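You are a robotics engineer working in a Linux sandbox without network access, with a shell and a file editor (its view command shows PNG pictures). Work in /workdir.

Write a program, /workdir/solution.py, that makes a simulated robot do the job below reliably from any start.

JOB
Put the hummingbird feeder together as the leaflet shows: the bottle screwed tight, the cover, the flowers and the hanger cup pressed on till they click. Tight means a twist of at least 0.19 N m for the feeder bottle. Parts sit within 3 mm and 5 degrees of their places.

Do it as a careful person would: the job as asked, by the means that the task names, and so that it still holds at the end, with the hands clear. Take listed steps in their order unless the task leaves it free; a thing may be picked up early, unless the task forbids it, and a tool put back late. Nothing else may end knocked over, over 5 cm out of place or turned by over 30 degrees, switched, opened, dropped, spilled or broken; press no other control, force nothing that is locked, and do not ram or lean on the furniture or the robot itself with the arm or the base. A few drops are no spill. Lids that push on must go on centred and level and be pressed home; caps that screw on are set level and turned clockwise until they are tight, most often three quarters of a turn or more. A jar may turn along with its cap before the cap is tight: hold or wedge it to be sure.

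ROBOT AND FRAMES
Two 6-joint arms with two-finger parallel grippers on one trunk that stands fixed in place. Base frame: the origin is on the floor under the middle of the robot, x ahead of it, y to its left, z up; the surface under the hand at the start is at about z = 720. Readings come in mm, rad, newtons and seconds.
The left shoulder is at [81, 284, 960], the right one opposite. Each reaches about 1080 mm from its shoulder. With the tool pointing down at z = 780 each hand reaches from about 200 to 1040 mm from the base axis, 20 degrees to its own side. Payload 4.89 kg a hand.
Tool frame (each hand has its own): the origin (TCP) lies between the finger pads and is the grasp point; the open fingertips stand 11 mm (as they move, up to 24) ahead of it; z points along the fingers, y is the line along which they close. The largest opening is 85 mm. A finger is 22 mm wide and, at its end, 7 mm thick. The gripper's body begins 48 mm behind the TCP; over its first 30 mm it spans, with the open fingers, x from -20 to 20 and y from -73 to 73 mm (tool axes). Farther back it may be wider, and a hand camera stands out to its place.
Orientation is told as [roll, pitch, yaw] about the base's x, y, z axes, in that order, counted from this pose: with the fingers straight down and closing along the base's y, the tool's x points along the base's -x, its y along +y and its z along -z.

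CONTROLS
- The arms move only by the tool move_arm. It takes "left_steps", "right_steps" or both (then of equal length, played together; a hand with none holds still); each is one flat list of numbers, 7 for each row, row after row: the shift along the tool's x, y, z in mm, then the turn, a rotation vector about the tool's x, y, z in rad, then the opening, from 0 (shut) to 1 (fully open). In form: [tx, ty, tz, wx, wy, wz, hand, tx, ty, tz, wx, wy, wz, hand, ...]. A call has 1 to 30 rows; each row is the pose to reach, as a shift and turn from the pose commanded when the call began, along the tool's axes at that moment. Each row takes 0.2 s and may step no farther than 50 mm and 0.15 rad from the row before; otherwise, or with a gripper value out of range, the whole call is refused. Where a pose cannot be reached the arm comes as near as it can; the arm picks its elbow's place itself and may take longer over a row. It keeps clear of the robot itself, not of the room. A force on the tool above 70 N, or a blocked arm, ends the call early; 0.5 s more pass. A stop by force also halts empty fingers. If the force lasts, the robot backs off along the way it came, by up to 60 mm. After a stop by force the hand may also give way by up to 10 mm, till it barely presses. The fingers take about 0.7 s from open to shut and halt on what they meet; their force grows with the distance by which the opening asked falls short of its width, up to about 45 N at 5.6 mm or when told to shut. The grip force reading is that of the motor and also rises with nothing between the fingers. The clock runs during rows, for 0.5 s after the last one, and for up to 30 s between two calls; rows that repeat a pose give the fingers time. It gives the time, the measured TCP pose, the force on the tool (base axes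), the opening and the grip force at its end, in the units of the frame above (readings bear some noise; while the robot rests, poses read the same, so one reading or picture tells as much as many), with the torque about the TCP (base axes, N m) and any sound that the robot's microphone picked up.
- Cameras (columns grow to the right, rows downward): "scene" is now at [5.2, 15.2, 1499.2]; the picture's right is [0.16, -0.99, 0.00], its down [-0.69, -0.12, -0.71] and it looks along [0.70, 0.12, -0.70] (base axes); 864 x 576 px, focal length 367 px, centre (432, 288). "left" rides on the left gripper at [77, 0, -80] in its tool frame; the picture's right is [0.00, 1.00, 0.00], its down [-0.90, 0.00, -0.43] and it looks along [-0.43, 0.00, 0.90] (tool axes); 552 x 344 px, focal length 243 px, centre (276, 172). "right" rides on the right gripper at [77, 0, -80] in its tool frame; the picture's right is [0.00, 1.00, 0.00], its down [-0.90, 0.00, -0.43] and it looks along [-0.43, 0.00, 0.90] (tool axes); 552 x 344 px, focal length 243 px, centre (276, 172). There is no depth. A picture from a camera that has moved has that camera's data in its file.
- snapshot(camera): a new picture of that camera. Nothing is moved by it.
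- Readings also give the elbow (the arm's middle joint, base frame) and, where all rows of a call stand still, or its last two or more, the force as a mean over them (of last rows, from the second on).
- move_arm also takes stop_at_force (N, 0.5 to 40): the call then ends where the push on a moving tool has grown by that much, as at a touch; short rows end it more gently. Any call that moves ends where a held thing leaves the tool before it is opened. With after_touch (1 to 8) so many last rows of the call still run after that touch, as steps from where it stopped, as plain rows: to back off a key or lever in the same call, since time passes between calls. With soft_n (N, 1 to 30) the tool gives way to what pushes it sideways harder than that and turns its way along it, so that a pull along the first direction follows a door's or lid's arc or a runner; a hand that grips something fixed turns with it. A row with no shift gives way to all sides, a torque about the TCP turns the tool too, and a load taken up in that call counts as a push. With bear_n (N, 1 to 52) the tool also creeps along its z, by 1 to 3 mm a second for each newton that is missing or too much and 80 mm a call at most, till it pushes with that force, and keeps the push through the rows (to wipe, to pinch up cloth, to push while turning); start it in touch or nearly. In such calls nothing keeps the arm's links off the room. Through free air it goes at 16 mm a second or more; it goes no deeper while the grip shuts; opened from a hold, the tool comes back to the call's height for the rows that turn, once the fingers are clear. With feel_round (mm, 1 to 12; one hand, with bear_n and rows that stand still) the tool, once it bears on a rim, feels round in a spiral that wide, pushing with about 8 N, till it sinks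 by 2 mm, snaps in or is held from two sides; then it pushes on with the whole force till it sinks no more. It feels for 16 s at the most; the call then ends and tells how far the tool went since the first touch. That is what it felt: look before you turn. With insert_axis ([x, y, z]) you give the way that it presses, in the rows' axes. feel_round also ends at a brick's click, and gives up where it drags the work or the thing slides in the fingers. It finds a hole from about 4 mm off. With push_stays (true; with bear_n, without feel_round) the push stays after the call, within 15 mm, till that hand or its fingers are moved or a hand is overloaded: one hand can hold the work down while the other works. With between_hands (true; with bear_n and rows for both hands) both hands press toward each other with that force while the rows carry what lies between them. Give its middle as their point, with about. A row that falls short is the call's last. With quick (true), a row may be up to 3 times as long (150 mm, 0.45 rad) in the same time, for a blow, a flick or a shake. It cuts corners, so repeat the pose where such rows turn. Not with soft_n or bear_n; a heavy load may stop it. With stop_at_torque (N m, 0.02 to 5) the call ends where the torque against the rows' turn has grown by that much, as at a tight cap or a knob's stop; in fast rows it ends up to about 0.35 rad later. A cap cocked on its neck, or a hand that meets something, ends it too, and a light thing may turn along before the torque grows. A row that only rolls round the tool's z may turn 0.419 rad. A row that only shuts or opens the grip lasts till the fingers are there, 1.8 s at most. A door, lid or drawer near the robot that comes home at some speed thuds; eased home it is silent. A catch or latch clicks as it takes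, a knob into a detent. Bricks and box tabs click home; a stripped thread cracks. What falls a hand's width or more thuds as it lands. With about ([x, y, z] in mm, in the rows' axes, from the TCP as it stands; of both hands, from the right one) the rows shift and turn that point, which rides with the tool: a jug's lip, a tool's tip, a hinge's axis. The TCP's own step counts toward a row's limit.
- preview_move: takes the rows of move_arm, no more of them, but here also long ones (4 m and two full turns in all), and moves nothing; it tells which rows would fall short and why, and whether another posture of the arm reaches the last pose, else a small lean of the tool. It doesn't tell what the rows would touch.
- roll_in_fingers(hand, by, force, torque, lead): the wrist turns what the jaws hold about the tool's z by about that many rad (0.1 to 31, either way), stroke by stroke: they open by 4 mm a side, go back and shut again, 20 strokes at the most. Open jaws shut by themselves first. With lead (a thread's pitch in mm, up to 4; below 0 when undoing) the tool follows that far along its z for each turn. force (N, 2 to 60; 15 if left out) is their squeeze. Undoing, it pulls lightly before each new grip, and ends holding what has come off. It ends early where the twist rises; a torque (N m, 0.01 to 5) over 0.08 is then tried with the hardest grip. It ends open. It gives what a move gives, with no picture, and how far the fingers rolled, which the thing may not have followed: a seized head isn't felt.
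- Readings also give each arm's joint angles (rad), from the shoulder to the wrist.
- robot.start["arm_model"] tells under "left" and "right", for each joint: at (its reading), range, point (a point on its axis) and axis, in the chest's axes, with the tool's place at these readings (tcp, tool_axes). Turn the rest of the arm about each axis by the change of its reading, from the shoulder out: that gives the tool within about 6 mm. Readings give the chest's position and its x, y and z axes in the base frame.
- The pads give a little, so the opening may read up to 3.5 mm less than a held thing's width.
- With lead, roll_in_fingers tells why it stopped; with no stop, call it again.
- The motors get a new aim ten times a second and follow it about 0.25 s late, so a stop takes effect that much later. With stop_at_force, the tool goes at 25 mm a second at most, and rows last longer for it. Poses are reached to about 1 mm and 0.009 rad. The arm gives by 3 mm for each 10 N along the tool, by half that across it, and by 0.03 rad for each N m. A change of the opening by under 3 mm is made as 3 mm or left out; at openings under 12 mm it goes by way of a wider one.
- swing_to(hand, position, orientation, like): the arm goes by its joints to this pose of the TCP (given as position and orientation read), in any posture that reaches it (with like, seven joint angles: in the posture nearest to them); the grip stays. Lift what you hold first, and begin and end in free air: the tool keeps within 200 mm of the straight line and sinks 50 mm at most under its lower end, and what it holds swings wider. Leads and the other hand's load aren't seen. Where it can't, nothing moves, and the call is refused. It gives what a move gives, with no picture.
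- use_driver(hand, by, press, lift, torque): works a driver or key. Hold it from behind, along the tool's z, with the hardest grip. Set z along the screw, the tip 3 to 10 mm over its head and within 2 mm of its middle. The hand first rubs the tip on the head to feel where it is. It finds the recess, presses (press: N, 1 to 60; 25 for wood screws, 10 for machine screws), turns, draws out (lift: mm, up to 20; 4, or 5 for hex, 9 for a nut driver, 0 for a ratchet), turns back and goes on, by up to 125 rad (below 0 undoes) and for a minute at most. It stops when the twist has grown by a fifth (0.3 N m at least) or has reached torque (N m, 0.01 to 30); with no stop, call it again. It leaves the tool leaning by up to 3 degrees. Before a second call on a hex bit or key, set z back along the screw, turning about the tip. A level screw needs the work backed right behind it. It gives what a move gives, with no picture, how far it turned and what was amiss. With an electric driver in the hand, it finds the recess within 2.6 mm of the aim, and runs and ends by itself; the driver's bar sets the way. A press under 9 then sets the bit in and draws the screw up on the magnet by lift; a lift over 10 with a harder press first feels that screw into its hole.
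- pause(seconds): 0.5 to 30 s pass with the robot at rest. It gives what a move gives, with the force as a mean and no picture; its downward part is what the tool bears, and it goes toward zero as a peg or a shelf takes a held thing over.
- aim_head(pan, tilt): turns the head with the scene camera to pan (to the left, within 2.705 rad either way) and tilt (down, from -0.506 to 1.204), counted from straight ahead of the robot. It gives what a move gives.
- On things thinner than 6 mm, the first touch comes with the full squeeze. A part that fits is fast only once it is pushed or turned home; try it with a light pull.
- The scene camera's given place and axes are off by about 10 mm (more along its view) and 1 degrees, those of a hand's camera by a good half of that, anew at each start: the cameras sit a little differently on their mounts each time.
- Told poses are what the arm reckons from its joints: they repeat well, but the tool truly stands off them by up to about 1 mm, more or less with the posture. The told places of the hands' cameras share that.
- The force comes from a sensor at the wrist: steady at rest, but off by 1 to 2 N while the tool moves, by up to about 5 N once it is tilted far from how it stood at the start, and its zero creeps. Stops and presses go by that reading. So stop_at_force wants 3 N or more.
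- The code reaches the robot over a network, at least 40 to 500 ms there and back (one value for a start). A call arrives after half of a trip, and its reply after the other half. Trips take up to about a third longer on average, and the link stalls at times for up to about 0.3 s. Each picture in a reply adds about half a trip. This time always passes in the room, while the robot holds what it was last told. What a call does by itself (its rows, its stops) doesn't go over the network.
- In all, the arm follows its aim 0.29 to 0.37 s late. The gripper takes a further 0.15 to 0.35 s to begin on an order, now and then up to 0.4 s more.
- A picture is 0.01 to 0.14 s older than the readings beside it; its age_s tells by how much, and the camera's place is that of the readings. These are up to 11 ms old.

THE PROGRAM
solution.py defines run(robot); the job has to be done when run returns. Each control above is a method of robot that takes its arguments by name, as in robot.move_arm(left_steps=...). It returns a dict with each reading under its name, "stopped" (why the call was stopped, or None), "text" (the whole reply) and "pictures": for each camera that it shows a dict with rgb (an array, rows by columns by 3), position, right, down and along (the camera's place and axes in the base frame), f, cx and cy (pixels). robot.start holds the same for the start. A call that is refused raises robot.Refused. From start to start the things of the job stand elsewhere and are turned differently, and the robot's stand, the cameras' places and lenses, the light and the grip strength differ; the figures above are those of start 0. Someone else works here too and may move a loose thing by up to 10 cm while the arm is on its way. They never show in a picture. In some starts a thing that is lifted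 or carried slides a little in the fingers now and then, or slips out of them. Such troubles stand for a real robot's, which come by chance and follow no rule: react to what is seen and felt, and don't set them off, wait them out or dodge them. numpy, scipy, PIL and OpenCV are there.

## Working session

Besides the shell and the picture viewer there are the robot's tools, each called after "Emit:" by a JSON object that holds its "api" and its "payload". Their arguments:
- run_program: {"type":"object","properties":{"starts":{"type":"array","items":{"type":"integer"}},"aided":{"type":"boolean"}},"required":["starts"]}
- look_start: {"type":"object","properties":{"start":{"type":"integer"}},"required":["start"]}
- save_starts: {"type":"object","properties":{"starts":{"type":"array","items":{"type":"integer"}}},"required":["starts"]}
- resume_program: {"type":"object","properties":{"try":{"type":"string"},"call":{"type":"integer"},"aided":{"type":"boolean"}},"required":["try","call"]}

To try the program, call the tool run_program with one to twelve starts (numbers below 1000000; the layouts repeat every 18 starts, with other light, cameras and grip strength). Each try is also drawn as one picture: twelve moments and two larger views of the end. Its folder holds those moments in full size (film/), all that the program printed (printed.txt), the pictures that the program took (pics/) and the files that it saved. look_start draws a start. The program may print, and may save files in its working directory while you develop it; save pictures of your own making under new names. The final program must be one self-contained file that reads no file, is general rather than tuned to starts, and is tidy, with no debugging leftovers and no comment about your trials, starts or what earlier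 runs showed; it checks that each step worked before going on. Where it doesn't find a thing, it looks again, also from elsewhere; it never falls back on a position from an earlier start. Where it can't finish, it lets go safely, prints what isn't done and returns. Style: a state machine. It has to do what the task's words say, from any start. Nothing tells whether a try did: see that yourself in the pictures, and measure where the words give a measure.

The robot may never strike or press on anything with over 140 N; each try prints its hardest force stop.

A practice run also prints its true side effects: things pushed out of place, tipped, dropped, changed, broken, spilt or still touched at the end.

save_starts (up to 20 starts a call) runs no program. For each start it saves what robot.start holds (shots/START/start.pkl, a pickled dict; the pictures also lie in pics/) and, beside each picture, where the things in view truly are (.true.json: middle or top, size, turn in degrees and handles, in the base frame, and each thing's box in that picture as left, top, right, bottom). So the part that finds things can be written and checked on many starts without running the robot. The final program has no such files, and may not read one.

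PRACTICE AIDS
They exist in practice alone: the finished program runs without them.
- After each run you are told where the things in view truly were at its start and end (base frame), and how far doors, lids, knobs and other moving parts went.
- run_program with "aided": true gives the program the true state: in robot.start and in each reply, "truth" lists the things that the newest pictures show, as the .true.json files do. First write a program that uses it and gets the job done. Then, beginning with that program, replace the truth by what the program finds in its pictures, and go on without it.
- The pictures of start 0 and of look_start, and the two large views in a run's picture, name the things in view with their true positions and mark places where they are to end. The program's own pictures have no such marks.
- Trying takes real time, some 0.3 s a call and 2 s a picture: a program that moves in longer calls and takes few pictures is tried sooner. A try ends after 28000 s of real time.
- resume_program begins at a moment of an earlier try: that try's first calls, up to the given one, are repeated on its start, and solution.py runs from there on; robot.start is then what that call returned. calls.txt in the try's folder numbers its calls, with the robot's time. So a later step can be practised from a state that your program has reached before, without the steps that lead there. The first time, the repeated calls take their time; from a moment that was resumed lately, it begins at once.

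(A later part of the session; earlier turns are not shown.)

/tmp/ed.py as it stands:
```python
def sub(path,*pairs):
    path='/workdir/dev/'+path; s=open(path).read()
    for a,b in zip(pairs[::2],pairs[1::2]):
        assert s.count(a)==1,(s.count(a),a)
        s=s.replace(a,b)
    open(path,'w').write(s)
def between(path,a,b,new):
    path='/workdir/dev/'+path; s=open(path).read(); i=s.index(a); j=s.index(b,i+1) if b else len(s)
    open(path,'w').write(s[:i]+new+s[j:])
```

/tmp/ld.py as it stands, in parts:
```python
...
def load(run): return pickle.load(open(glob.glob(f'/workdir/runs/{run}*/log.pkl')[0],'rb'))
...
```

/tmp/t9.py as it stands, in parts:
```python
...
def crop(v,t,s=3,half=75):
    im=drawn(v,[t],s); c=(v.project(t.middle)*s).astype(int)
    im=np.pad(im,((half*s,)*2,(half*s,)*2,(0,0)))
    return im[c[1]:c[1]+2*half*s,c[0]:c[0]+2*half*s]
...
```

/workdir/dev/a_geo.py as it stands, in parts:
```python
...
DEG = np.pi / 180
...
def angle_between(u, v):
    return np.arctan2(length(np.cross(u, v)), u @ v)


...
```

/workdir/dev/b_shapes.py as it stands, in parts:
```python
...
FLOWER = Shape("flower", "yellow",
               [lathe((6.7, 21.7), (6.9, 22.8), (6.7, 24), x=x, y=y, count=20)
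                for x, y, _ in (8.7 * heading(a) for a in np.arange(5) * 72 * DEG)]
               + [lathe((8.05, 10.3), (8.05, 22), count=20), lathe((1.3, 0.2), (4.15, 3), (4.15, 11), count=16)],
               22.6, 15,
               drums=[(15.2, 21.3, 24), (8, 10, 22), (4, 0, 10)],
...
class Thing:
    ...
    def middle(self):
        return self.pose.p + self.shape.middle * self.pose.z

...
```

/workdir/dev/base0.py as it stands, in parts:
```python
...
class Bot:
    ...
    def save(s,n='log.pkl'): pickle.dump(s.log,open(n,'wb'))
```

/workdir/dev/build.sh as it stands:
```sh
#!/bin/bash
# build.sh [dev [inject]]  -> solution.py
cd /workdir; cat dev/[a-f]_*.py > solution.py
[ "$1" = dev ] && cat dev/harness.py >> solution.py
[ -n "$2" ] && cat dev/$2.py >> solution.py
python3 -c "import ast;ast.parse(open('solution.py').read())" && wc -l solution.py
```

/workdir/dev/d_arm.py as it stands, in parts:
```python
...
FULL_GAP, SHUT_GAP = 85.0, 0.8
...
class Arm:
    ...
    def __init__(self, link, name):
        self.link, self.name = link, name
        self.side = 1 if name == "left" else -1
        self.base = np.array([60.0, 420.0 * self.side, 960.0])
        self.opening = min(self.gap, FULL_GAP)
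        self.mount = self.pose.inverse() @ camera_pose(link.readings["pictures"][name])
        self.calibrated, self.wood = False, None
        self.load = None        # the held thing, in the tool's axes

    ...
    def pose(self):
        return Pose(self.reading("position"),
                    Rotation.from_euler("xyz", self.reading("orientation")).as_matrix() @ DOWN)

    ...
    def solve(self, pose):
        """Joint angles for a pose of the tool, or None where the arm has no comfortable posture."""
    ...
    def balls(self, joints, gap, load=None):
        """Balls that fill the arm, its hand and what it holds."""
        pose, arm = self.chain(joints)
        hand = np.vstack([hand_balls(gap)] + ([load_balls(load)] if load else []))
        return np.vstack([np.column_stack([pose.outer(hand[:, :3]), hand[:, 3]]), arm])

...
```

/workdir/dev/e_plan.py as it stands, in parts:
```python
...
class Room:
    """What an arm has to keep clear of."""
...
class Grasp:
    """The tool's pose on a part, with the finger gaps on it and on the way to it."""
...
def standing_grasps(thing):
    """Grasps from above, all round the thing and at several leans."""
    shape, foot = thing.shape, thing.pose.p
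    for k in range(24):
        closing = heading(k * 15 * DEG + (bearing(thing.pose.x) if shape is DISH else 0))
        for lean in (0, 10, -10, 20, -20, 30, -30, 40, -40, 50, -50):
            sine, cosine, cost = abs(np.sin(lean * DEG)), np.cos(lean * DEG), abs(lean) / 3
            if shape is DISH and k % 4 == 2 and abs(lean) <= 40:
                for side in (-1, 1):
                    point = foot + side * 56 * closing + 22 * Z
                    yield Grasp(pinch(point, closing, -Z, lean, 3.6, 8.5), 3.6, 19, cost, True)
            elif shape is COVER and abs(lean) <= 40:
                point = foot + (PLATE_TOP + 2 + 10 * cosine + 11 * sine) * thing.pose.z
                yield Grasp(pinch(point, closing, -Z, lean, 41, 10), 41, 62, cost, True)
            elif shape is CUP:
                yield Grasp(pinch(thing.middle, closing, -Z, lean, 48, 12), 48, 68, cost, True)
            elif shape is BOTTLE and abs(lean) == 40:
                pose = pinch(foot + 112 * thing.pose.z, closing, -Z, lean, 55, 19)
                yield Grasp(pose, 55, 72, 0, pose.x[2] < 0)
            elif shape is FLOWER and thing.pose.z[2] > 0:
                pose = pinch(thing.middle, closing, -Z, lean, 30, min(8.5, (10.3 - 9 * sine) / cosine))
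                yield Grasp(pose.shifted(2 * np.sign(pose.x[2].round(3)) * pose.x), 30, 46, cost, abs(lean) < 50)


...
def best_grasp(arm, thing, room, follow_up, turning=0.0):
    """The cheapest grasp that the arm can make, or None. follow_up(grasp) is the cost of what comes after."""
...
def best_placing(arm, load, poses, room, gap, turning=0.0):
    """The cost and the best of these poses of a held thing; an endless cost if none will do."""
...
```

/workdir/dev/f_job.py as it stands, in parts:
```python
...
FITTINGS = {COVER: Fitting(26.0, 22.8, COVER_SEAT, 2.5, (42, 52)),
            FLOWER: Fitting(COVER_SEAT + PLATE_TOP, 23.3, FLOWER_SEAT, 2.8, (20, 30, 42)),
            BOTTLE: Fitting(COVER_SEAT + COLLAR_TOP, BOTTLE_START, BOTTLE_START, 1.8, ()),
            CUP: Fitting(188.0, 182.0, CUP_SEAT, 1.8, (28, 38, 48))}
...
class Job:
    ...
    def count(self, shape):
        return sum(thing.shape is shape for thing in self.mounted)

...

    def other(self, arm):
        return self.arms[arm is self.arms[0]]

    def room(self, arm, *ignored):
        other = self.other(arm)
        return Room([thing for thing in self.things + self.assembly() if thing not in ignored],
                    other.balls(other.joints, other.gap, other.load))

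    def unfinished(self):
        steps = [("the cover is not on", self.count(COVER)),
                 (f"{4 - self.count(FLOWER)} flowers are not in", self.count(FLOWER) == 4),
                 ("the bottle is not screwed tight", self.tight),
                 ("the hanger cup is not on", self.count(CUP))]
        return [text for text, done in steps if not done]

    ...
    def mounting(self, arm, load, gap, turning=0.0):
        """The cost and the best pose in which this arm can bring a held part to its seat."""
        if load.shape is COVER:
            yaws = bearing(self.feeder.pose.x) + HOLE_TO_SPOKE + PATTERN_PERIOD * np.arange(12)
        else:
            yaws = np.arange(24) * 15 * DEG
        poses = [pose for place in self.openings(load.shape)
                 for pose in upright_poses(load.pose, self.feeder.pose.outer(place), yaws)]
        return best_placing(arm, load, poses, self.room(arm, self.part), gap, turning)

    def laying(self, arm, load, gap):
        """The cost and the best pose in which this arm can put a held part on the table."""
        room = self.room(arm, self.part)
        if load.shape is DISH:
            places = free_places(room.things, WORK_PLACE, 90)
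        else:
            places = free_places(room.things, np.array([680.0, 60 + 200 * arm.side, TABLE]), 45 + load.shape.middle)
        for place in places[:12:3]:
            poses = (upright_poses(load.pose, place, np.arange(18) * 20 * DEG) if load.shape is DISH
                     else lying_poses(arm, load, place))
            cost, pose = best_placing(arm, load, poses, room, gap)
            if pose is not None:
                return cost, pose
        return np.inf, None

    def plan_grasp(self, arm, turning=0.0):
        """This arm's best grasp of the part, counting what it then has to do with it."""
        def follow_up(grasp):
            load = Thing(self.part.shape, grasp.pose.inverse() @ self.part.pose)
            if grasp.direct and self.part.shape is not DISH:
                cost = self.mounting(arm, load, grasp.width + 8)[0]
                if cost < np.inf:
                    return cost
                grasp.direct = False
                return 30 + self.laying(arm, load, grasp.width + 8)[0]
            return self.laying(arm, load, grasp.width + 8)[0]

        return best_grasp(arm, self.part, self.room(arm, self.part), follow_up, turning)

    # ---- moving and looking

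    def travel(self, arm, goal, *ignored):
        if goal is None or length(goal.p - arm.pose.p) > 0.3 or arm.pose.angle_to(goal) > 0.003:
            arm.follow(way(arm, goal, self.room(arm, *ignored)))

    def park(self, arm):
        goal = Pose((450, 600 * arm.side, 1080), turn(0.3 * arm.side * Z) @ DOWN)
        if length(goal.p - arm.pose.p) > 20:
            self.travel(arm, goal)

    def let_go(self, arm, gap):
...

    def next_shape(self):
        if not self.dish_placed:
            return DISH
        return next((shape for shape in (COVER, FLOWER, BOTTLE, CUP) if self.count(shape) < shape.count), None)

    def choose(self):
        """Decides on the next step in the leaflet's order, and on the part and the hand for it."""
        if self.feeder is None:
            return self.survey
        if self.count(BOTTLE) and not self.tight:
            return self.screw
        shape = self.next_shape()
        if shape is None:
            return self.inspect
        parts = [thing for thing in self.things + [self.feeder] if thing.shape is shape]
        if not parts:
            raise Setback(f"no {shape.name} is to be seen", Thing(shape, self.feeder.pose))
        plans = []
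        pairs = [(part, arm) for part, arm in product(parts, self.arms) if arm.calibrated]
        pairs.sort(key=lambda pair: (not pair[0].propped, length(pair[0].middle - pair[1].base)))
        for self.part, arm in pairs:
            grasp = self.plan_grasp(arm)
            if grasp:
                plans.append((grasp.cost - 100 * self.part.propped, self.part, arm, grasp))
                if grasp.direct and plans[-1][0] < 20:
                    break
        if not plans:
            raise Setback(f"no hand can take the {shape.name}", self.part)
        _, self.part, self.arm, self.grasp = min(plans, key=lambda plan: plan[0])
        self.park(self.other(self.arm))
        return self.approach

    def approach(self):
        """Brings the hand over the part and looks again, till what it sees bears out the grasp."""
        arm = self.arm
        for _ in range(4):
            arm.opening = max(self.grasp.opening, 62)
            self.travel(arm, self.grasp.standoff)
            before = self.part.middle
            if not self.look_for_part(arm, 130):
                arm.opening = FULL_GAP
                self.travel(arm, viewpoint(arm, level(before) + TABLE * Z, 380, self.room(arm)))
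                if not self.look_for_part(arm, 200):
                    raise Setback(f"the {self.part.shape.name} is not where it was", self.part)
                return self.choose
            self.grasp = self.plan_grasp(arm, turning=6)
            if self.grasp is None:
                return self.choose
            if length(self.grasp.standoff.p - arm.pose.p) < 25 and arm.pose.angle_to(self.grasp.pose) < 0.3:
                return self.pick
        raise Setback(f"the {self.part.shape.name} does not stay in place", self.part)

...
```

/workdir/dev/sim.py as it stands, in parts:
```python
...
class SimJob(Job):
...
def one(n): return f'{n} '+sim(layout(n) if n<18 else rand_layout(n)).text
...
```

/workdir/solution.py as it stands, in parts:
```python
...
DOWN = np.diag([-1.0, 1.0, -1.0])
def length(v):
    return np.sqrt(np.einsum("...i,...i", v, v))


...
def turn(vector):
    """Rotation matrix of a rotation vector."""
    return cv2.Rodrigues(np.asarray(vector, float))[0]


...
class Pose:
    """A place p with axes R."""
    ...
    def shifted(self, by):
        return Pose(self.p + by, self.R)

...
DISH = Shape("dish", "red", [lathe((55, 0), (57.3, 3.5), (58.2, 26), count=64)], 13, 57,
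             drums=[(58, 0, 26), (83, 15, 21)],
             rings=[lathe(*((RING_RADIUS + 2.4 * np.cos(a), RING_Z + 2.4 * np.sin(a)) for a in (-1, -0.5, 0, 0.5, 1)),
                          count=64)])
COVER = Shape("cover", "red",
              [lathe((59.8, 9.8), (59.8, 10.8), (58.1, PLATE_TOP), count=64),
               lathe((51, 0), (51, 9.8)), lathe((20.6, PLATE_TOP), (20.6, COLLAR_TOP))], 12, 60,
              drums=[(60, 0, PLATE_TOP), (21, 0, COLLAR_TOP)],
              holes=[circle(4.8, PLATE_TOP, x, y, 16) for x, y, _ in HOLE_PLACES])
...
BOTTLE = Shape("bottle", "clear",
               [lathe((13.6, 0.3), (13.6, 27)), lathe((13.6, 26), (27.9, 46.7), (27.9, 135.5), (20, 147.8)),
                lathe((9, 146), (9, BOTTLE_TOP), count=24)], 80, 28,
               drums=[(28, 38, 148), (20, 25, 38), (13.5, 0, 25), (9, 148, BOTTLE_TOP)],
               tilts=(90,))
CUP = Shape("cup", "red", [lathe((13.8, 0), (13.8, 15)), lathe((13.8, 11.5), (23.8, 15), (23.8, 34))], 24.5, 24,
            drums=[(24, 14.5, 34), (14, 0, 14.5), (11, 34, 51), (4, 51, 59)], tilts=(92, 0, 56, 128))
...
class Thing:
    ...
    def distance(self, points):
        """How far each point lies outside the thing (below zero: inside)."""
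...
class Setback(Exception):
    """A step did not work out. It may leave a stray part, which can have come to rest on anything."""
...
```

```bash
cd /workdir && python3 - <<'E'
from PIL import Image, ImageDraw
import glob
o=Image.new('RGB',(4*360,3*300))
for i,d in enumerate(sorted(glob.glob('runs/028_*'))):
    f=sorted(glob.glob(d+'/film/*.png'))[-1]
    im=Image.open(f).convert('RGB'); w,h=im.size
    c=im.crop((int(w*.27),int(h*.15),int(w*.73),int(h*.725))).resize((360,300),Image.LANCZOS)
    ImageDraw.Draw(c).text((4,4),d[-4:],fill='white'); o.paste(c,(360*(i%4),300*(i//4)))
o.save('/tmp/end.png'); print(im.size)
E
sed -n 140,200p runs/028_start1002/calls.txt | cut -c1-130; ls runs/028_start1002/pics | grep png | tr '\n' ' '
```

```text
(640, 400)
140 292.3 s snapshot
141 292.5 s snapshot
142 297.3 s move_arm
143 297.4 s snapshot
144 299.7 s move_arm
145 299.8 s snapshot
146 299.9 s snapshot
147 302.1 s move_arm
148 302.2 s snapshot
149 305.7 s move_arm
150 305.8 s snapshot
151 309.5 s move_arm
152 309.6 s snapshot
153 313.2 s move_arm
154 313.3 s snapshot
155 316.8 s move_arm
156 316.9 s snapshot
157 319.5 s move_arm
158 319.6 s snapshot
159 319.8 s snapshot
160 322.0 s move_arm
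161 322.1 s snapshot
162 325.4 s move_arm
163 325.5 s snapshot
164 329.2 s move_arm
165 329.4 s snapshot
166 333.2 s move_arm
167 333.3 s snapshot
168 337.1 s move_arm
169 337.1 s snapshot
170 339.8 s move_arm
171 339.9 s snapshot
172 344.6 s move_arm
173 347.1 s move_arm
174 348.5 s move_arm
175 349.8 s move_arm
176 351.3 s move_arm
177 356.3 s move_arm
178 357.4 s aim_head
179 357.4 s snapshot
180 359.8 s move_arm
181 363.1 s move_arm
182 363.2 s snapshot
183 366.4 s move_arm
184 366.5 s snapshot
185 371.3 s move_arm
186 371.4 s snapshot
187 378.2 s move_arm
188 381.3 s move_arm
189 381.4 s snapshot
190 385.8 s move_arm
191 385.9 s snapshot
192 390.6 s move_arm
193 394.1 s move_arm
194 398.1 s move_arm
195 398.2 s snapshot
196 401.3 s move_arm
197 401.4 s snapshot
198 405.4 s move_arm
199 405.5 s snapshot
200 412.4 s move_arm
000_left.png 000_right.png 000_scene.png 005_scene.png 009_left.png 011_left.png 014_left.png 018_left.png 021_left.png 026_right.png 029_right.png 031_right.png 035_right.png 038_right.png 043_left.png 048_left.png 060_left.png 065_left.png 070_left.png 071_left.png 073_left.png 076_left.png 087_left.png 091_left.png 096_left.png 097_left.png 099_left.png 101_left.png 111_left.png 115_left.png 120_left.png 121_left.png 123_left.png 125_left.png 134_left.png 139_left.png 143_left.png 144_left.png 147_left.png 149_left.png 159_left.png 163_left.png 168_left.png 169_left.png 171_left.png 173_left.png 174_left.png 176_left.png 179_left.png 181_left.png 183_left.png 185_left.png 187_left.png 188_left.png 191_left.png 193_left.png 195_left.png 197_left.png 199_left.png 202_left.png 210_scene.png 213_left.png 215_left.png 217_left.png 221_left.png 223_left.png 228_right.png 230_right.png 232_right.png 235_right.png 237_right.png 241_left.png 245_left.png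 249_left.png 250_left.png 253_left.png 255_left.png 266_right.png 270_right.png 274_right.png 282_right.png 286_right.png 290_right.png 291_right.png 293_right.png 295_right.png 305_right.png 310_right.png 358_right.png 362_left.png 366_left.png 370_left.png 371_left.png 373_left.png 375_left.png 388_left.png 390_left.png 
```

View /tmp/end.png

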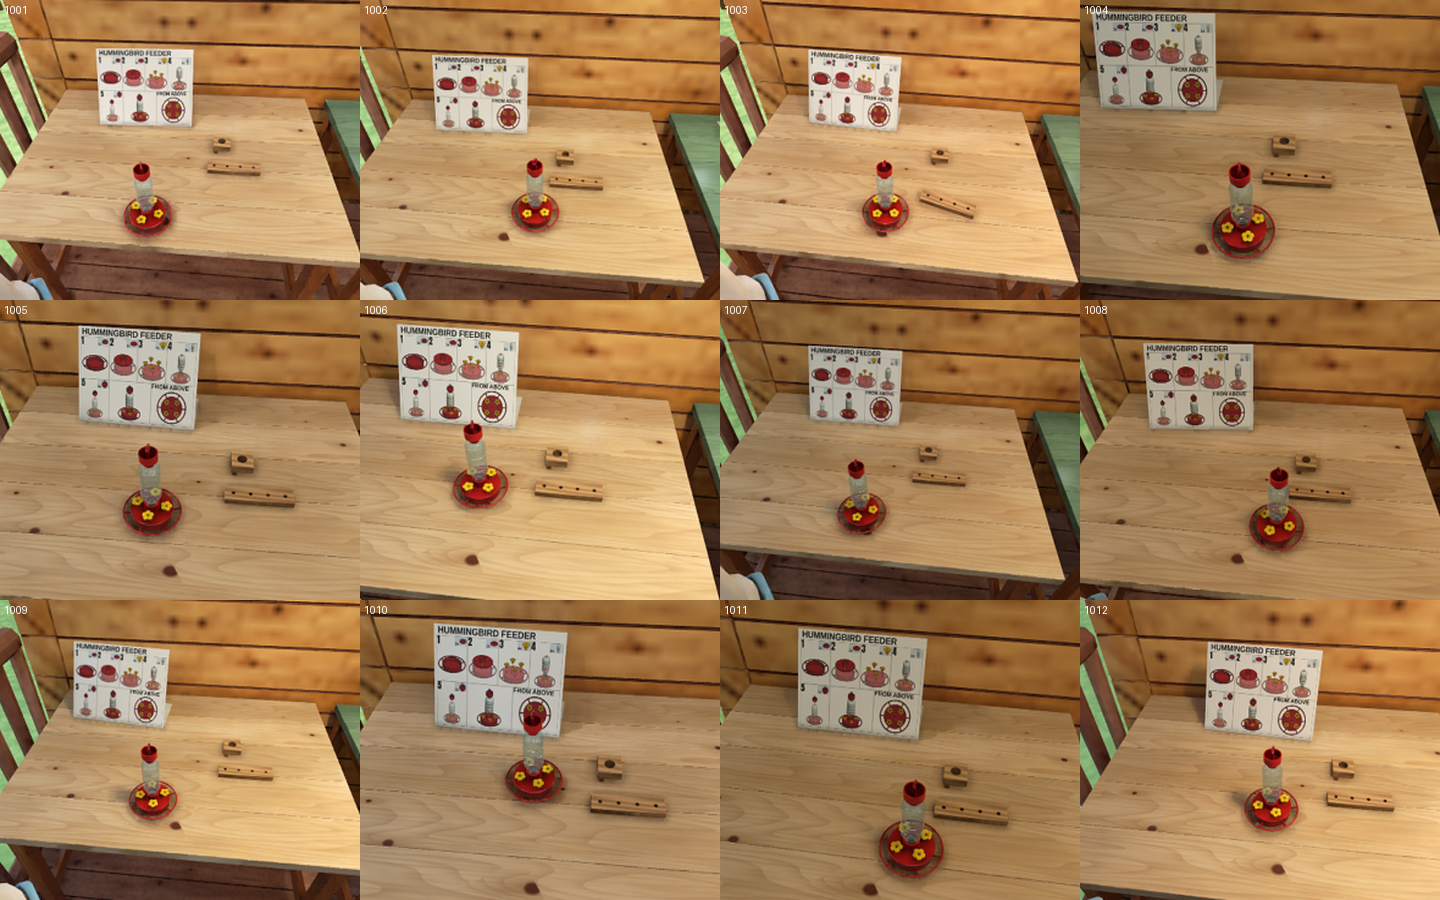

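```bash
cd /workdir && python3 - <<'E'
from PIL import Image, ImageDraw
o=Image.new('RGB',(2*552,3*344))
for i,n in enumerate((163,169,171,173,176,185)):
    im=Image.open(f'runs/028_start1002/pics/{n}_left.png').convert('RGB'); ImageDraw.Draw(im).text((4,4),str(n),fill='white'); o.paste(im,(552*(i%2),344*(i//2)))
o.save('/tmp/o.png')
E
cat dev/sim.py | head -120
```

```text
"""Offline planning test: kinematics only, vision replaced by the known layout."""
import os; os.environ['OMP_NUM_THREADS']='1'; os.environ['OPENBLAS_NUM_THREADS']='1'
exec(open('/tmp/ld.py').read())
import json, io, contextlib, copy
cv2.setNumThreads(1)
START=pickle.load(open('/workdir/shots/0/start.pkl','rb'))
class Refused(Exception): pass
class Fake:
    Refused=Refused
    def __init__(s): s.start=copy.copy(START); s.rows=0
    def rep(s,**k): return dict(text='',stopped=None,**k)
    def pause(s,**k): return s.rep()
    def aim_head(s,**k): return s.rep()
    def move_arm(s,**a):
        arm=s.job.arms['right_steps' in a]; rows=np.reshape(a[arm.name+'_steps'],(-1,7)); assert len(rows)<=30
        prev=Pose(); p0=arm.pose
        for r in rows:
            q=Pose(r[:3],turn(r[3:6])); roll=abs((prev.inverse()@q).z[2])>0.99999
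            if length(q.p-prev.p)>50 or q.angle_to(prev)>(0.419 if roll else 0.15): raise Refused('step too long')
            prev=q
        s.rows+=len(rows); p=p0@prev
        global JOINT_LOW,JOINT_HIGH
        lo,hi=JOINT_LOW,JOINT_HIGH; JOINT_LOW,JOINT_HIGH=lo-.25,hi+.3
        j=arm.solve(p); JOINT_LOW,JOINT_HIGH=lo,hi
        if j is None: return dict(s.rep(),stopped='unreachable')
        gap=rows[-1,6]*85
        if gap==0 and s.job.grasp and s.job.state=='pick' or arm.load and gap==0: gap=s.job.grasp.width
        n=arm.name
        return s.rep(**{n+'_position':p.p,n+'_orientation':Rotation.from_matrix(p.R@DOWN).as_euler('xyz'),n+'_finger_gap':gap,n+'_joint angles':np.insert(j,2,0)})
BLANK=dict(START['pictures']['left']); _V=View(BLANK,told(BLANK))
def look(arm):
    v=object.__new__(View); v.__dict__=dict(_V.__dict__,camera=arm.pose@arm.mount)
    return v.without([arm.pose.outer(s) for s in finger_solids(arm.gap)],3)
Arm.look=look
def feel(arm,goal,force,step=5):
    arm.move(goal.shifted(6*Z) if force==5 and step==2 else goal); return False
Arm.feel=feel
class SimJob(Job):
    def survey(s):
        for arm in s.arms: s.park(arm); arm.calibrated=True; arm.set_gap(85)
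        if s.feeder is None:
            s.feeder=s.layout[0]; s.things=s.layout[1:]; s.dish_placed=is_good_place(s.feeder.pose.p,s.things)
        else: s.setbacks=99
        return s.choose
    def look_for_part(s,arm,reach): return True
    def refit(s,view,pose): return Fit(pose,1,1,0)
    def look_at_load(s,arm,just_gripped=False): return arm.look().without(solids_of(arm.held),3)
    def track_feeder(s,view,slack=8):
        v=s.without_mounted(view,BOTTLE,CUP); seen=v.shows(v.project(s.feeder.pose.outer(np.vstack([circle(RING_RADIUS,RING_Z),circle(58,26)])))).mean()
        if slack==8 and s.state=='mount': s.seen.append((s.arm.load.shape.name[0:2],round(seen,2)))
        return True if seen>.17 or s.tight else None
    def spot_feeder(s,view): return True
    def push_in(s,arm,tool_at): arm.move(tool_at(FITTINGS[arm.load.shape].seated)); return True
    def measure_bottle(s,arm):
        arm.opening=85; s.travel(arm,s.over_bottle(arm,BOTTLE_START+BOTTLE_TOP+60,0)); return BOTTLE_SEAT
    def turn_bottle(s,arm,h):
        arm.opening=72; arm.move(s.over_bottle(arm,h+124,0)); return .35,18
    def inspect(s):
        s.done=True
        global overlaps
        o=overlaps; overlaps=lambda *a:[(1,None)]
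        try: return Job.inspect(s)
        finally: overlaps=o
    def lay_down(s):
        n=s.arm.load.shape; s.lays.append(n.name[:2]); r=Job.lay_down(s)
        if n is FLOWER:
            t=s.things[-1]; t.pose=resting(FLOWER,t.middle,62.5 if t.tilt>.3 else 0,bearing(t.pose.z)/DEG)
        return r
for _n in ('survey','choose','approach','pick','lift','release','lay_down','mount','screw','inspect','recover','finish'):
    def _w(n,f):
        def g(s): s.state=n; s.log.append(n); return f(s)
        g.__name__=n; return g
    setattr(SimJob,_n,_w(_n,getattr(SimJob,_n)))
def layout(n):
    T=json.load(open(glob.glob(f'/workdir/shots/{n}/pics/*scene*.true.json')[0]))
    if isinstance(T,dict): T=T.get('things',T)
    out=[]
    for t in T:
        sh=NAMES.get(t['name'])
        if sh is None or sh is LEAFLET: continue
        tilt=t['tilt']; yaw=t['yaw']+({BOTTLE:-90,CUP:-90,FLOWER:90}.get(sh,0) if tilt%180 else 0)
        th=Thing(sh,resting(sh,np.array(t['centre']),tilt,yaw)); th.pose=th.pose.shifted(level(t['centre']-ctr(th))); out.append(th)
    if not any(t.shape is CUP for t in out): out.append(Thing(CUP,resting(CUP,np.array([640,600,0.]),92,30)))
    out.append(Thing(LEAFLET,resting(LEAFLET,np.array([1110,480,0.]),30,0)))
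    return sorted(out,key=lambda t:t.shape is not DISH)
def rand_layout(seed):
    g=np.random.default_rng(seed); U=g.uniform; out=[Thing(LEAFLET,resting(LEAFLET,np.array([U(1030,1190),U(330,600),0.]),30,U(-10,10)))]
    rx,ry=U(665,825),U(-215,-15)
    out.append(Thing(RACK,resting(RACK,np.array([rx,ry,0]),0,-90))); out.append(Thing(BLOCK,resting(BLOCK,np.array([rx+135,ry+45,0]),0,0)))
    for sh,xs,ys in [(DISH,(600,950),(0,330)),(COVER,(560,980),(230,600)),(BOTTLE,(680,1060),(-340,420)),(CUP,(540,920),(150,620))]+[(FLOWER,(520,1040),(-340,400))]*4:
        while True:
            tilt={BOTTLE:90,CUP:g.choice([92]*7+[0,56,128]),FLOWER:g.choice([0]*7+[62.5,62.5,180])}.get(sh,0)
            p=np.array([U(*xs),U(*ys),0])
            if g.random()<.15: p+=U(30,100)*heading(U(0,7))
            t=Thing(sh,resting(sh,p,tilt,U(0,360))); pts=load_balls(t)[:,:3]
            if all(o.distance(pts).min()>(20 if o.shape is LEAFLET else 4) and t.distance(o.middle[None])>0 for o in out) and p[0]>500: break
        out.append(t)
    return sorted(out,key=lambda t:t.shape is not DISH)
def sim(things):
    f=Fake(); j=SimJob(f); f.job=j; j.layout=things; j.log=[]; j.seen=[]; j.lays=[]; j.done=False
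    buf=io.StringIO(); t=time.process_time()
    with contextlib.redirect_stdout(buf): j.run()
    bad=[l for l in buf.getvalue().split('\n') if ':' in l and 'not done' not in l]
    j.text=f"{'ok ' if j.done and not bad else 'BAD'} cpu{time.process_time()-t:.0f} rows{f.rows} at{j.feeder.pose.p[:2].round().astype(int)} lays:{','.join(j.lays)} low:{[x for x in j.seen if x[1]<.3]} {bad[:1] or ''}"
    if bad and j.part: j.text+=f' part {j.part.shape.name} {j.part.middle.round()} tilt{j.part.tilt/DEG:.0f} dir{bearing(j.part.pose.z)/DEG:.0f}'
    j.text=j.text.replace('np.float64','')
    return j
def one(n): return f'{n} '+sim(layout(n) if n<18 else rand_layout(n)).text
if __name__=='__main__':
    if len(sys.argv)>2: exec(sys.argv[2])
    import multiprocessing as mp
    with mp.Pool(2) as P:
        for r in P.imap(one,eval(sys.argv[1])): print(r,flush=True)
```

View /tmp/o.png

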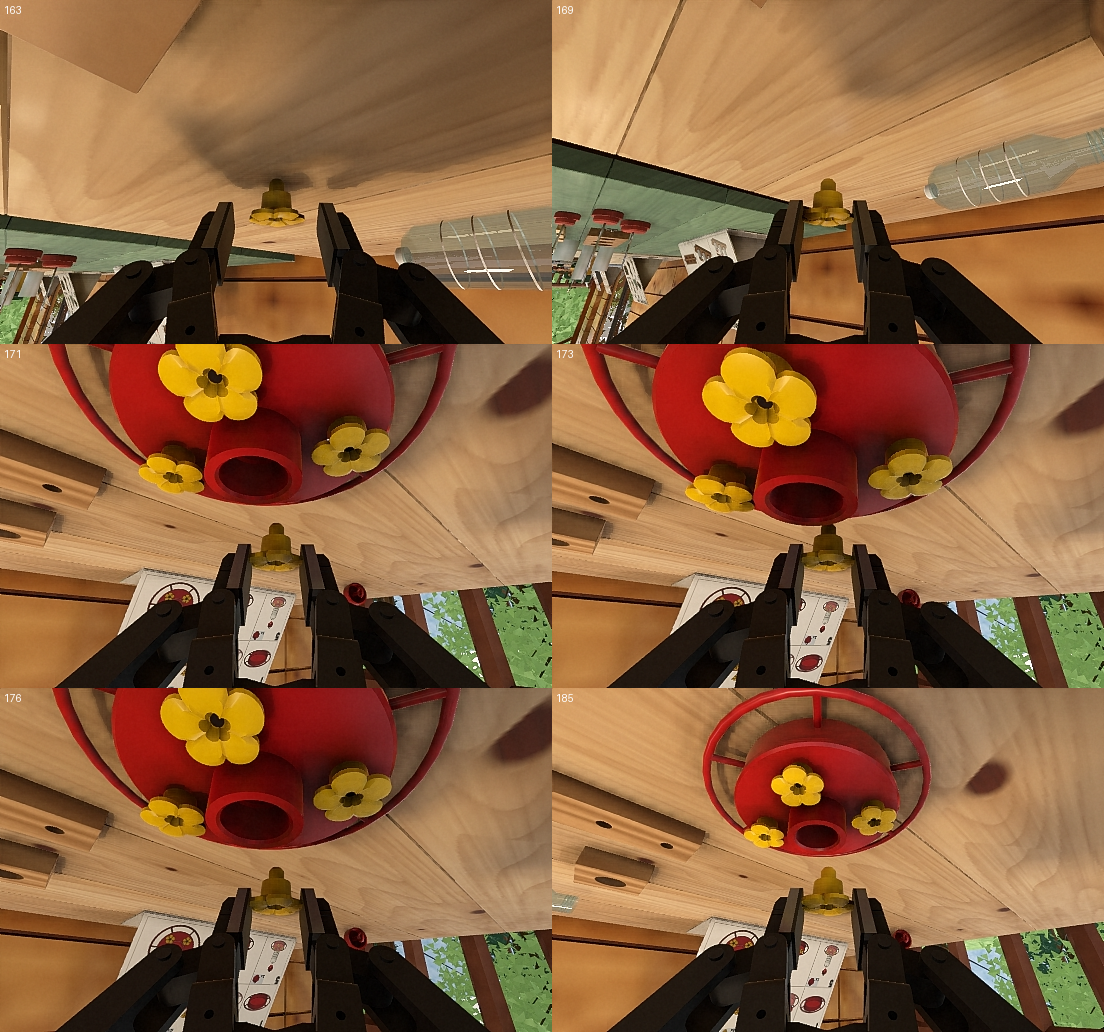

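```bash
cd /workdir && cat > /tmp/dbg.py <<'E'
_pg=SimJob.plan_grasp
def pg(s,arm,turning=0.0):
    g=_pg(s,arm,turning)
    if s.part.shape is FLOWER and (VERB or turning):
        sys.stderr.write(f"{arm.name} {s.part.middle.round()} tilt{s.part.tilt/DEG:.0f} t{turning} "+(f"cost{g.cost:.1f} direct{g.direct} lean{angle_between(g.pose.z,-Z)/DEG:.0f} camz{g.pose.x[2]:.2f}" if g else 'None')+"\n")
    return g
SimJob.plan_grasp=pg
E
python3 dev/sim.py "[12]" "VERB=1;exec(open('/tmp/dbg.py').read())" 2>&1 | tail -30; python3 dev/sim.py "list(range(18))" "VERB=0;exec(open('/tmp/dbg.py').read())" 2>&1 | grep -v "lean0 " | cut -c1-120
```

```text
right [ 697. -173.  743.] tilt0 t0.0 cost35.4 directFalse lean10 camz0.17
right [672. -66. 743.] tilt0 t0.0 cost35.5 directFalse lean10 camz-0.17
left [672. -66. 743.] tilt0 t0.0 cost8.3 directTrue lean10 camz0.17
left [672. -66. 743.] tilt0 t6 cost8.3 directTrue lean10 camz0.17
right [ 697. -173.  743.] tilt0 t0.0 cost35.5 directFalse lean10 camz0.17
right [ 884. -206.  743.] tilt0 t0.0 cost35.2 directFalse lean10 camz-0.17
right [855. -97. 743.] tilt0 t0.0 cost36.0 directFalse lean10 camz-0.17
left [ 697. -173.  743.] tilt0 t0.0 cost9.0 directTrue lean10 camz-0.17
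left [ 697. -173.  743.] tilt0 t6 cost9.0 directTrue lean10 camz-0.17
right [ 884. -206.  743.] tilt0 t0.0 cost35.2 directFalse lean10 camz-0.17
right [855. -97. 743.] tilt0 t0.0 cost35.2 directFalse lean10 camz-0.17
left [855. -97. 743.] tilt0 t0.0 cost10.7 directTrue lean10 camz-0.17
left [855. -97. 743.] tilt0 t6 cost10.7 directTrue lean10 camz-0.17
right [ 884. -206.  743.] tilt0 t0.0 cost35.2 directFalse lean10 camz-0.17
left [ 884. -206.  743.] tilt0 t0.0 cost23.0 directTrue lean40 camz-0.64
left [ 884. -206.  743.] tilt0 t6 cost23.0 directTrue lean40 camz-0.64
12 ok  cpu13 rows994 at[620  80] lays:di,bo,cu low:[] 
left [657.  18. 743.] tilt0 t6 cost9.0 directTrue lean10 camz0.17
left [762.  29. 743.] tilt0 t6 cost10.6 directTrue lean10 camz0.17
left [ 672. -232.  743.] tilt0 t6 cost12.8 directTrue lean10 camz-0.17
left [ 703. -181.  743.] tilt0 t6 cost8.2 directTrue lean10 camz-0.17
right [ 926. -310.  743.] tilt0 t6 cost8.3 directTrue lean10 camz-0.17
left [ 880. -151.  743.] tilt0 t6 cost18.4 directTrue lean30 camz-0.50
right [ 931. -176.  743.] tilt0 t6 cost8.2 directTrue lean10 camz-0.17
right [ 852. -332.  743.] tilt0 t6 cost8.4 directTrue lean10 camz0.17
0 ok  cpu10 rows881 at[580  20] lays:di low:[] 
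1 ok  cpu10 rows910 at[660 160] lays:di,cu low:[] 
left [677.  16. 743.] tilt0 t6 cost10.9 directTrue lean10 camz0.17
left [627.  13. 743.] tilt0 t6 cost8.8 directTrue lean10 camz0.17
left [ 613. -239.  743.] tilt0 t6 cost13.7 directTrue lean10 camz-0.17
left [ 613. -239.  743.] tilt0 t6 cost10.6 directTrue lean10 camz-0.17
left [896.  -1. 743.] tilt0 t6 cost9.4 directTrue lean10 camz-0.17
left [ 763. -251.  743.] tilt0 t6 cost14.7 directTrue lean20 camz-0.34
right [ 912. -231.  743.] tilt0 t6 cost8.5 directTrue lean10 camz-0.17
left [ 905. -144.  743.] tilt0 t6 cost17.7 directTrue lean30 camz-0.50
left [ 841. -229.  743.] tilt0 t6 cost20.9 directTrue lean30 camz-0.50
2 ok  cpu11 rows904 at[740 100] lays:di,bo low:[] 
3 ok  cpu11 rows836 at[540  40] lays:di low:[('cu', (0.24))] 
left [624. 202. 743.] tilt0 t6 cost8.2 directTrue lean10 camz0.17
left [670. 135. 743.] tilt0 t6 cost9.3 directTrue lean10 camz0.17
left [ 650. -157.  743.] tilt0 t6 cost8.8 directTrue lean10 camz0.17
left [638.  73. 743.] tilt0 t6 cost8.5 directTrue lean10 camz0.17
left [984. 120. 743.] tilt0 t6 cost13.2 directTrue lean20 camz-0.34
left [ 665. -294.  743.] tilt0 t6 cost12.1 directTrue lean10 camz-0.17
right [1030. -131.  743.] tilt0 t6 cost17.3 directTrue lean30 camz-0.50
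right [ 934. -173.  743.] tilt0 t6 cost9.0 directTrue lean10 camz-0.17
4 ok  cpu10 rows941 at[660  60] lays:di,bo low:[] 
5 ok  cpu6 rows860 at[560 -60] lays:di,cu low:[] 
left [882. 143. 743.] tilt0 t6 cost13.1 directTrue lean10 camz-0.17
left [890.  86. 743.] tilt0 t6 cost8.2 directTrue lean10 camz-0.17
left [786.  57. 743.] tilt0 t6 cost9.7 directTrue lean10 camz0.17
right [ 795. -217.  743.] tilt0 t6 cost8.4 directTrue lean10 camz-0.17
right [ 650. -118.  743.] tilt0 t6 cost32.2 directTrue lean20 camz0.34
left [864. 276. 743.] tilt0 t6 cost8.2 directTrue lean10 camz0.17
left [ 796. -141.  743.] tilt0 t6 cost9.0 directTrue lean10 camz-0.17
left [676. -33. 734.] tilt62 t6 cost43.4 directFalse lean28 camz0.00
left [620. 360. 734.] tilt63 t6 cost13.1 directTrue lean35 camz0.58
6 ok  cpu11 rows948 at[660  80] lays:di,bo,cu low:[] 
7 ok  cpu8 rows804 at[715 197] lays:fl low:[] 
left [739. -87. 743.] tilt0 t6 cost13.3 directTrue lean10 camz-0.17
left [659. 111. 743.] tilt0 t6 cost11.9 directTrue lean10 camz0.17
left [883.  41. 743.] tilt0 t6 cost9.2 directTrue lean10 camz-0.17
left [630.  60. 743.] tilt0 t6 cost8.2 directTrue lean10 camz0.17
left [886. -94. 743.] tilt0 t6 cost15.2 directTrue lean20 camz-0.34
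left [1022.  233.  743.] tilt0 t6 cost19.5 directTrue lean20 camz-0.34
left [599. -71. 743.] tilt0 t6 cost8.6 directTrue lean10 camz0.17
left [ 864. -193.  743.] tilt0 t6 cost22.3 directTrue lean30 camz-0.50
8 ok  cpu9 rows861 at[580  40] lays:di low:[] 
9 ok  cpu10 rows937 at[540 200] lays:di,cu low:[('cu', (0.24))] 
left [650. -19. 743.] tilt0 t6 cost9.0 directTrue lean10 camz0.17
left [725. 142. 743.] tilt0 t6 cost8.2 directTrue lean10 camz0.17
left [805.  21. 743.] tilt0 t6 cost8.9 directTrue lean10 camz-0.17
left [ 699. -116.  743.] tilt0 t6 cost8.2 directTrue lean10 camz-0.17
left [ 650. -203.  743.] tilt0 t6 cost10.1 directTrue lean10 camz-0.17
left [ 889. -174.  743.] tilt0 t6 cost18.4 directTrue lean30 camz-0.50
left [962.  13. 743.] tilt0 t6 cost14.8 directTrue lean20 camz-0.34
left [ 852. -263.  743.] tilt0 t6 cost24.2 directTrue lean40 camz-0.64
10 ok  cpu11 rows793 at[680 120] lays:di low:[] 
11 ok  cpu9 rows819 at[580 180] lays:di low:[('cu', (0.25))] 
left [743.  76. 743.] tilt0 t6 cost8.2 directTrue lean10 camz0.17
left [672. -66. 743.] tilt0 t6 cost8.3 directTrue lean10 camz0.17
left [789. -12. 743.] tilt0 t6 cost8.2 directTrue lean10 camz-0.17
left [ 697. -173.  743.] tilt0 t6 cost9.0 directTrue lean10 camz-0.17
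right [ 968. -197.  743.] tilt0 t6 cost9.4 directTrue lean10 camz-0.17
right [ 742. -117.  721.] tilt180 t6 cost57.7 directFalse lean40 camz-0.64
right [540. -60. 734.] tilt63 t6 cost13.9 directTrue lean35 camz0.58
left [855. -97. 743.] tilt0 t6 cost10.7 directTrue lean10 camz-0.17
left [ 884. -206.  743.] tilt0 t6 cost23.0 directTrue lean40 camz-0.64
12 ok  cpu13 rows994 at[620  80] lays:di,bo,cu low:[] 
13 ok  cpu10 rows1026 at[600 120] lays:di,fl,cu low:[] 
left [727. 402. 743.] tilt0 t6 cost8.2 directTrue lean10 camz0.17
left [690.  29. 743.] tilt0 t6 cost8.3 directTrue lean10 camz0.17
left [ 818. -210.  743.] tilt0 t6 cost14.5 directTrue lean20 camz-0.34
left [981.  43. 743.] tilt0 t6 cost17.7 directTrue lean20 camz-0.34
left [667.   0. 743.] tilt0 t6 cost9.1 directTrue lean10 camz0.17
14 ok  cpu7 rows942 at[580 120] lays:di,bo,cu low:[('cu', (0.24))] 
left [ 560. -274.  743.] tilt0 t6 cost8.2 directTrue lean10 camz-0.17
left [525. 154. 743.] tilt0 t6 cost8.2 directTrue lean10 camz0.17
left [660. -60. 743.] tilt0 t6 cost10.1 directTrue lean10 camz0.17
right [ 760. -262.  743.] tilt0 t6 cost17.4 directTrue lean10 camz-0.17
right [ 876. -302.  743.] tilt0 t6 cost8.2 directTrue lean10 camz0.17
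left [802. 126. 743.] tilt0 t6 cost8.9 directTrue lean10 camz0.17
left [888. 182. 743.] tilt0 t6 cost8.9 directTrue lean10 camz-0.17
15 ok  cpu12 rows894 at[660 140] lays:di,bo low:[] 
16 ok  cpu7 rows909 at[704 251] lays:bo,cu low:[] 
left [582.  51. 743.] tilt0 t6 cost8.5 directTrue lean10 camz0.17
left [730. 158. 743.] tilt0 t6 cost8.3 directTrue lean10 camz0.17
left [724.  30. 743.] tilt0 t6 cost10.1 directTrue lean10 camz0.17
left [815.  71. 743.] tilt0 t6 cost14.0 directTrue lean10 camz0.17
17 ok  cpu6 rows877 at[580 200] lays:di,bo low:[('cu', (0.24))] 
```

```bash
cd /workdir && mkdir -p versions/v5 && cp dev/*.py solution.py versions/v5/ && python3 - <<'E'
exec(open('/tmp/ed.py').read())
sub('d_arm.py','''        self.opening = min(self.gap, FULL_GAP)
''','''        self.parking = Pose((450, 600 * self.side, 1080), turn(0.3 * self.side * Z) @ DOWN)
        self.opening = min(self.gap, FULL_GAP)
''')
sub('f_job.py','''    def unfinished(self):
''','''    def work_room(self, arm):
        """The room that this arm has for handling the part, once the other arm is parked."""
        other = self.other(arm)
        return Room(self.room(arm, self.part).things, other.balls(other.solve(other.parking), FULL_GAP))

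    def unfinished(self):
''',
'''        return best_placing(arm, load, poses, self.room(arm, self.part), gap, turning)
''','''        return best_placing(arm, load, poses, self.work_room(arm), gap, turning)
''',
'''        room = self.room(arm, self.part)
        if load.shape is DISH:
''','''        room = self.work_room(arm)
        if load.shape is DISH:
''',
'''        return best_grasp(arm, self.part, self.room(arm, self.part), follow_up, turning)
''','''        return best_grasp(arm, self.part, self.work_room(arm), follow_up, turning)
''',
'''        goal = Pose((450, 600 * arm.side, 1080), turn(0.3 * arm.side * Z) @ DOWN)
        if length(goal.p - arm.pose.p) > 20:
            self.travel(arm, goal)
''','''        if length(arm.parking.p - arm.pose.p) > 20:
            self.travel(arm, arm.parking)
''')
sub('e_plan.py','''                yield Grasp(pose.shifted(2 * np.sign(pose.x[2].round(3)) * pose.x), 30, 46, cost, abs(lean) < 50)
''','''                edge_on = 30 * max(0.0, -0.2 - pose.x[2])       # from the low side, the camera can't tell its distance
                yield Grasp(pose.shifted(2 * np.sign(pose.x[2].round(3)) * pose.x), 30, 46, cost + edge_on,
                            abs(lean) < 50)
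''')
E
dev/build.sh;  awk 'length>120' solution.py; python3 dev/sim.py "list(range(18))" "VERB=0;exec(open('/tmp/dbg.py').read())" 2>&1 | grep -v "lean0 \|lean10 " | cut -c1-120
```

```text
2036 solution.py
0 ok  cpu6 rows948 at[580  20] lays:di low:[] 
1 ok  cpu6 rows970 at[660 160] lays:di,cu low:[] 
2 ok  cpu6 rows967 at[740 100] lays:di,bo low:[] 
3 ok  cpu6 rows853 at[540  40] lays:di low:[('cu', (0.24))] 
right [1030. -131.  743.] tilt0 t6 cost20.5 directTrue lean30 camz0.50
left [984. 120. 743.] tilt0 t6 cost16.5 directTrue lean20 camz0.34
4 ok  cpu6 rows928 at[660  60] lays:di,bo low:[] 
5 ok  cpu6 rows916 at[560 -60] lays:di,cu low:[] 
left [676. -33. 734.] tilt62 t6 cost43.4 directFalse lean28 camz0.00
left [620. 360. 734.] tilt63 t6 cost13.0 directTrue lean35 camz0.58
right [ 650. -118.  743.] tilt0 t6 cost32.6 directTrue lean20 camz0.34
6 ok  cpu8 rows1032 at[660  80] lays:di,bo,cu low:[] 
7 ok  cpu6 rows875 at[715 197] lays:fl low:[] 
left [1022.  233.  743.] tilt0 t6 cost21.4 directTrue lean30 camz0.50
8 ok  cpu6 rows953 at[580  40] lays:di low:[] 
9 ok  cpu6 rows972 at[540 200] lays:di,cu low:[('cu', (0.24))] 
10 ok  cpu6 rows904 at[680 120] lays:di low:[] 
left [962.  13. 743.] tilt0 t6 cost17.9 directTrue lean20 camz0.34
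11 ok  cpu6 rows970 at[580 180] lays:di low:[('cu', (0.25))] 
12 ok  cpu7 rows1003 at[620  80] lays:di,bo,cu low:[] 
left [ 742. -117.  721.] tilt180 t6 cost57.7 directFalse lean40 camz-0.64
left [700. 280. 734.] tilt63 t6 cost14.9 directTrue lean35 camz0.58
left [981.  43. 743.] tilt0 t6 cost21.5 directTrue lean30 camz0.50
13 ok  cpu9 rows1081 at[600 120] lays:di,fl,cu low:[] 
14 ok  cpu6 rows1036 at[580 120] lays:di,bo,cu low:[('cu', (0.24))] 
15 ok  cpu6 rows957 at[660 140] lays:di,bo low:[] 
16 ok  cpu6 rows975 at[704 251] lays:bo,cu low:[] 
17 ok  cpu6 rows877 at[580 200] lays:di,bo low:[('cu', (0.24))] 
```

```bash
cd /workdir && timeout 570 python3 dev/sim.py "list(range(18,98))" 2>&1 | grep -v " ok " | cut -c1-220; dev/build.sh dev
```

```text
51 BAD cpu4 rows395 at[560 100] lays:di low:[] ['choose: no hand can take the flower'] part flower [760. 325. 721.] tilt180 dir8
66 BAD cpu3 rows537 at[640  60] lays:di,fl low:[] ['choose: no hand can take the flower'] part flower [1077.  -37.  734.] tilt63 dir70
2127 solution.py
```

```bash
cd /workdir && dev/build.sh >/dev/null; python3 dev/sim.py "[]" "
for n in (51,66):
    for t in rand_layout(n): print(n,t.shape.name,t.middle.round(),round(t.tilt/DEG),round(bearing(t.pose.z)/DEG))
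"; dev/build.sh dev
```

```text
51 dish [882. 242. 733.] 0 0
51 leaflet [1181.  413.  853.] 30 -5
51 flower block [701. -58. 738.] 0 0
51 bottle block [836. -13. 744.] 0 0
51 cover [649. 382. 732.] 0 0
51 bottle [ 880. -143.  748.] 90 33
51 cup [725. 317. 744.] 92 124
51 flower [783. 334. 743.] 0 0
51 flower [760. 325. 721.] 180 8
51 flower [596. 298. 743.] 0 0
51 flower [741. 118. 743.] 0 0
66 dish [636. 144. 733.] 0 0
66 leaflet [1178.  517.  853.] 30 -9
66 flower block [ 765. -120.  738.] 0 0
66 bottle block [900. -75. 744.] 0 0
66 cover [782. 281. 732.] 0 0
66 bottle [997. 107. 748.] 90 -120
66 cup [627. 365. 744.] 92 -13
66 flower [954. 136. 734.] 63 -95
66 flower [1077.  -37.  734.] 63 70
66 flower [ 810. -329.  734.] 63 -103
66 flower [ 595. -208.  743.] 0 0
2127 solution.py
```

```bash
cd /workdir && python3 - <<'E'
exec(open('/tmp/ed.py').read())
between('f_job.py','''        plans = []
        pairs = [(part, arm)''','''    def approach(self):''','''        neighbours = [thing for thing in self.things if thing.shape in FITTINGS and thing.shape is not shape
                      and thing.distance(np.array([part.middle for part in parts])).min() < 25 + shape.radius]
        plans = self.plans_for(parts) or self.plans_for(neighbours)
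        if not plans:
            raise Setback(f"no hand can take the {shape.name}", parts[0])
        _, self.part, self.arm, self.grasp = min(plans, key=lambda plan: plan[0])
        self.park(self.other(self.arm))
        return self.approach

''')
sub('f_job.py','''        """Decides on the next step in the leaflet's order, and on the part and the hand for it."""
''','''        """Decides on the next step in the leaflet's order, and on the part and the hand for it.

        If no hand gets at the part, another one that lies too close to it is set aside first.
        """
''',
'''    # ---- moving and looking
''','''    def plans_for(self, parts):
        """Ways to take one of these parts, as (cost, part, arm, grasp). The search ends at a good one."""
        plans = []
        pairs = [(part, arm) for part, arm in product(parts, self.arms) if arm.calibrated]
        pairs.sort(key=lambda pair: (not pair[0].propped, length(pair[0].middle - pair[1].base)))
        for self.part, arm in pairs:
            grasp = self.plan_grasp(arm)
            if grasp:
                plans.append((grasp.cost - 100 * self.part.propped, self.part, arm, grasp))
                if grasp.direct and plans[-1][0] < 20:
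                    break
        return plans

    # ---- moving and looking
''',
'''                cost = self.mounting(arm, load, grasp.width + 8)[0]
                if cost < np.inf:
''','''                cost = self.mounting(arm, load, grasp.width + 8)[0] if load.shape is self.next_shape() else np.inf
                if cost < np.inf:
''',
'''    def next_shape(self):
        if not self.dish_placed:
            return DISH
        return next((shape for shape in (COVER, FLOWER, BOTTLE, CUP) if self.count(shape) < shape.count), None)

''','',
'''    def other(self, arm):
''','''    def next_shape(self):
        if not self.dish_placed:
            return DISH
        return next((shape for shape in (COVER, FLOWER, BOTTLE, CUP) if self.count(shape) < shape.count), None)

    def other(self, arm):
''')
E
dev/build.sh; awk 'length>120' solution.py; python3 dev/sim.py "[51,66,0,7,13]"; sed -n '/    def choose/,/    def reach_down/p' solution.py
```

```text
2046 solution.py
51 ok  cpu9 rows1060 at[560 100] lays:di,cu,fl,bo low:[('cu', (0.25))] 
66 BAD cpu3 rows537 at[640  60] lays:di,fl low:[] ['choose: no hand can take the flower'] part flower [1077.  -37.  734.] tilt63 dir70
0 ok  cpu6 rows948 at[580  20] lays:di low:[] 
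7 ok  cpu6 rows875 at[715 197] lays:fl low:[] 
13 ok  cpu10 rows1081 at[600 120] lays:di,fl,cu low:[] 
    def choose(self):
        """Decides on the next step in the leaflet's order, and on the part and the hand for it.

        If no hand gets at the part, another one that lies too close to it is set aside first.
        """
        if self.feeder is None:
            return self.survey
        if self.count(BOTTLE) and not self.tight:
            return self.screw
        shape = self.next_shape()
        if shape is None:
            return self.inspect
        parts = [thing for thing in self.things + [self.feeder] if thing.shape is shape]
        if not parts:
            raise Setback(f"no {shape.name} is to be seen", Thing(shape, self.feeder.pose))
        neighbours = [thing for thing in self.things if thing.shape in FITTINGS and thing.shape is not shape
                      and thing.distance(np.array([part.middle for part in parts])).min() < 25 + shape.radius]
        plans = self.plans_for(parts) or self.plans_for(neighbours)
        if not plans:
            raise Setback(f"no hand can take the {shape.name}", parts[0])
        _, self.part, self.arm, self.grasp = min(plans, key=lambda plan: plan[0])
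        self.park(self.other(self.arm))
        return self.approach

    def approach(self):
        """Brings the hand over the part and looks again, till what it sees bears out the grasp."""
        arm = self.arm
        for _ in range(4):
            arm.opening = max(self.grasp.opening, 62)
            self.travel(arm, self.grasp.standoff)
            before = self.part.middle
            if not self.look_for_part(arm, 130):
                arm.opening = FULL_GAP
                self.travel(arm, viewpoint(arm, level(before) + TABLE * Z, 380, self.room(arm)))
                if not self.look_for_part(arm, 200):
                    raise Setback(f"the {self.part.shape.name} is not where it was", self.part)
                return self.choose
            self.grasp = self.plan_grasp(arm, turning=6)
            if self.grasp is None:
                return self.choose
            if length(self.grasp.standoff.p - arm.pose.p) < 25 and arm.pose.angle_to(self.grasp.pose) < 0.3:
                return self.pick
        raise Setback(f"the {self.part.shape.name} does not stay in place", self.part)

    def reach_down(self, arm):
```

```bash
cd /workdir && dev/build.sh dev
```

```text
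2137 solution.py
```

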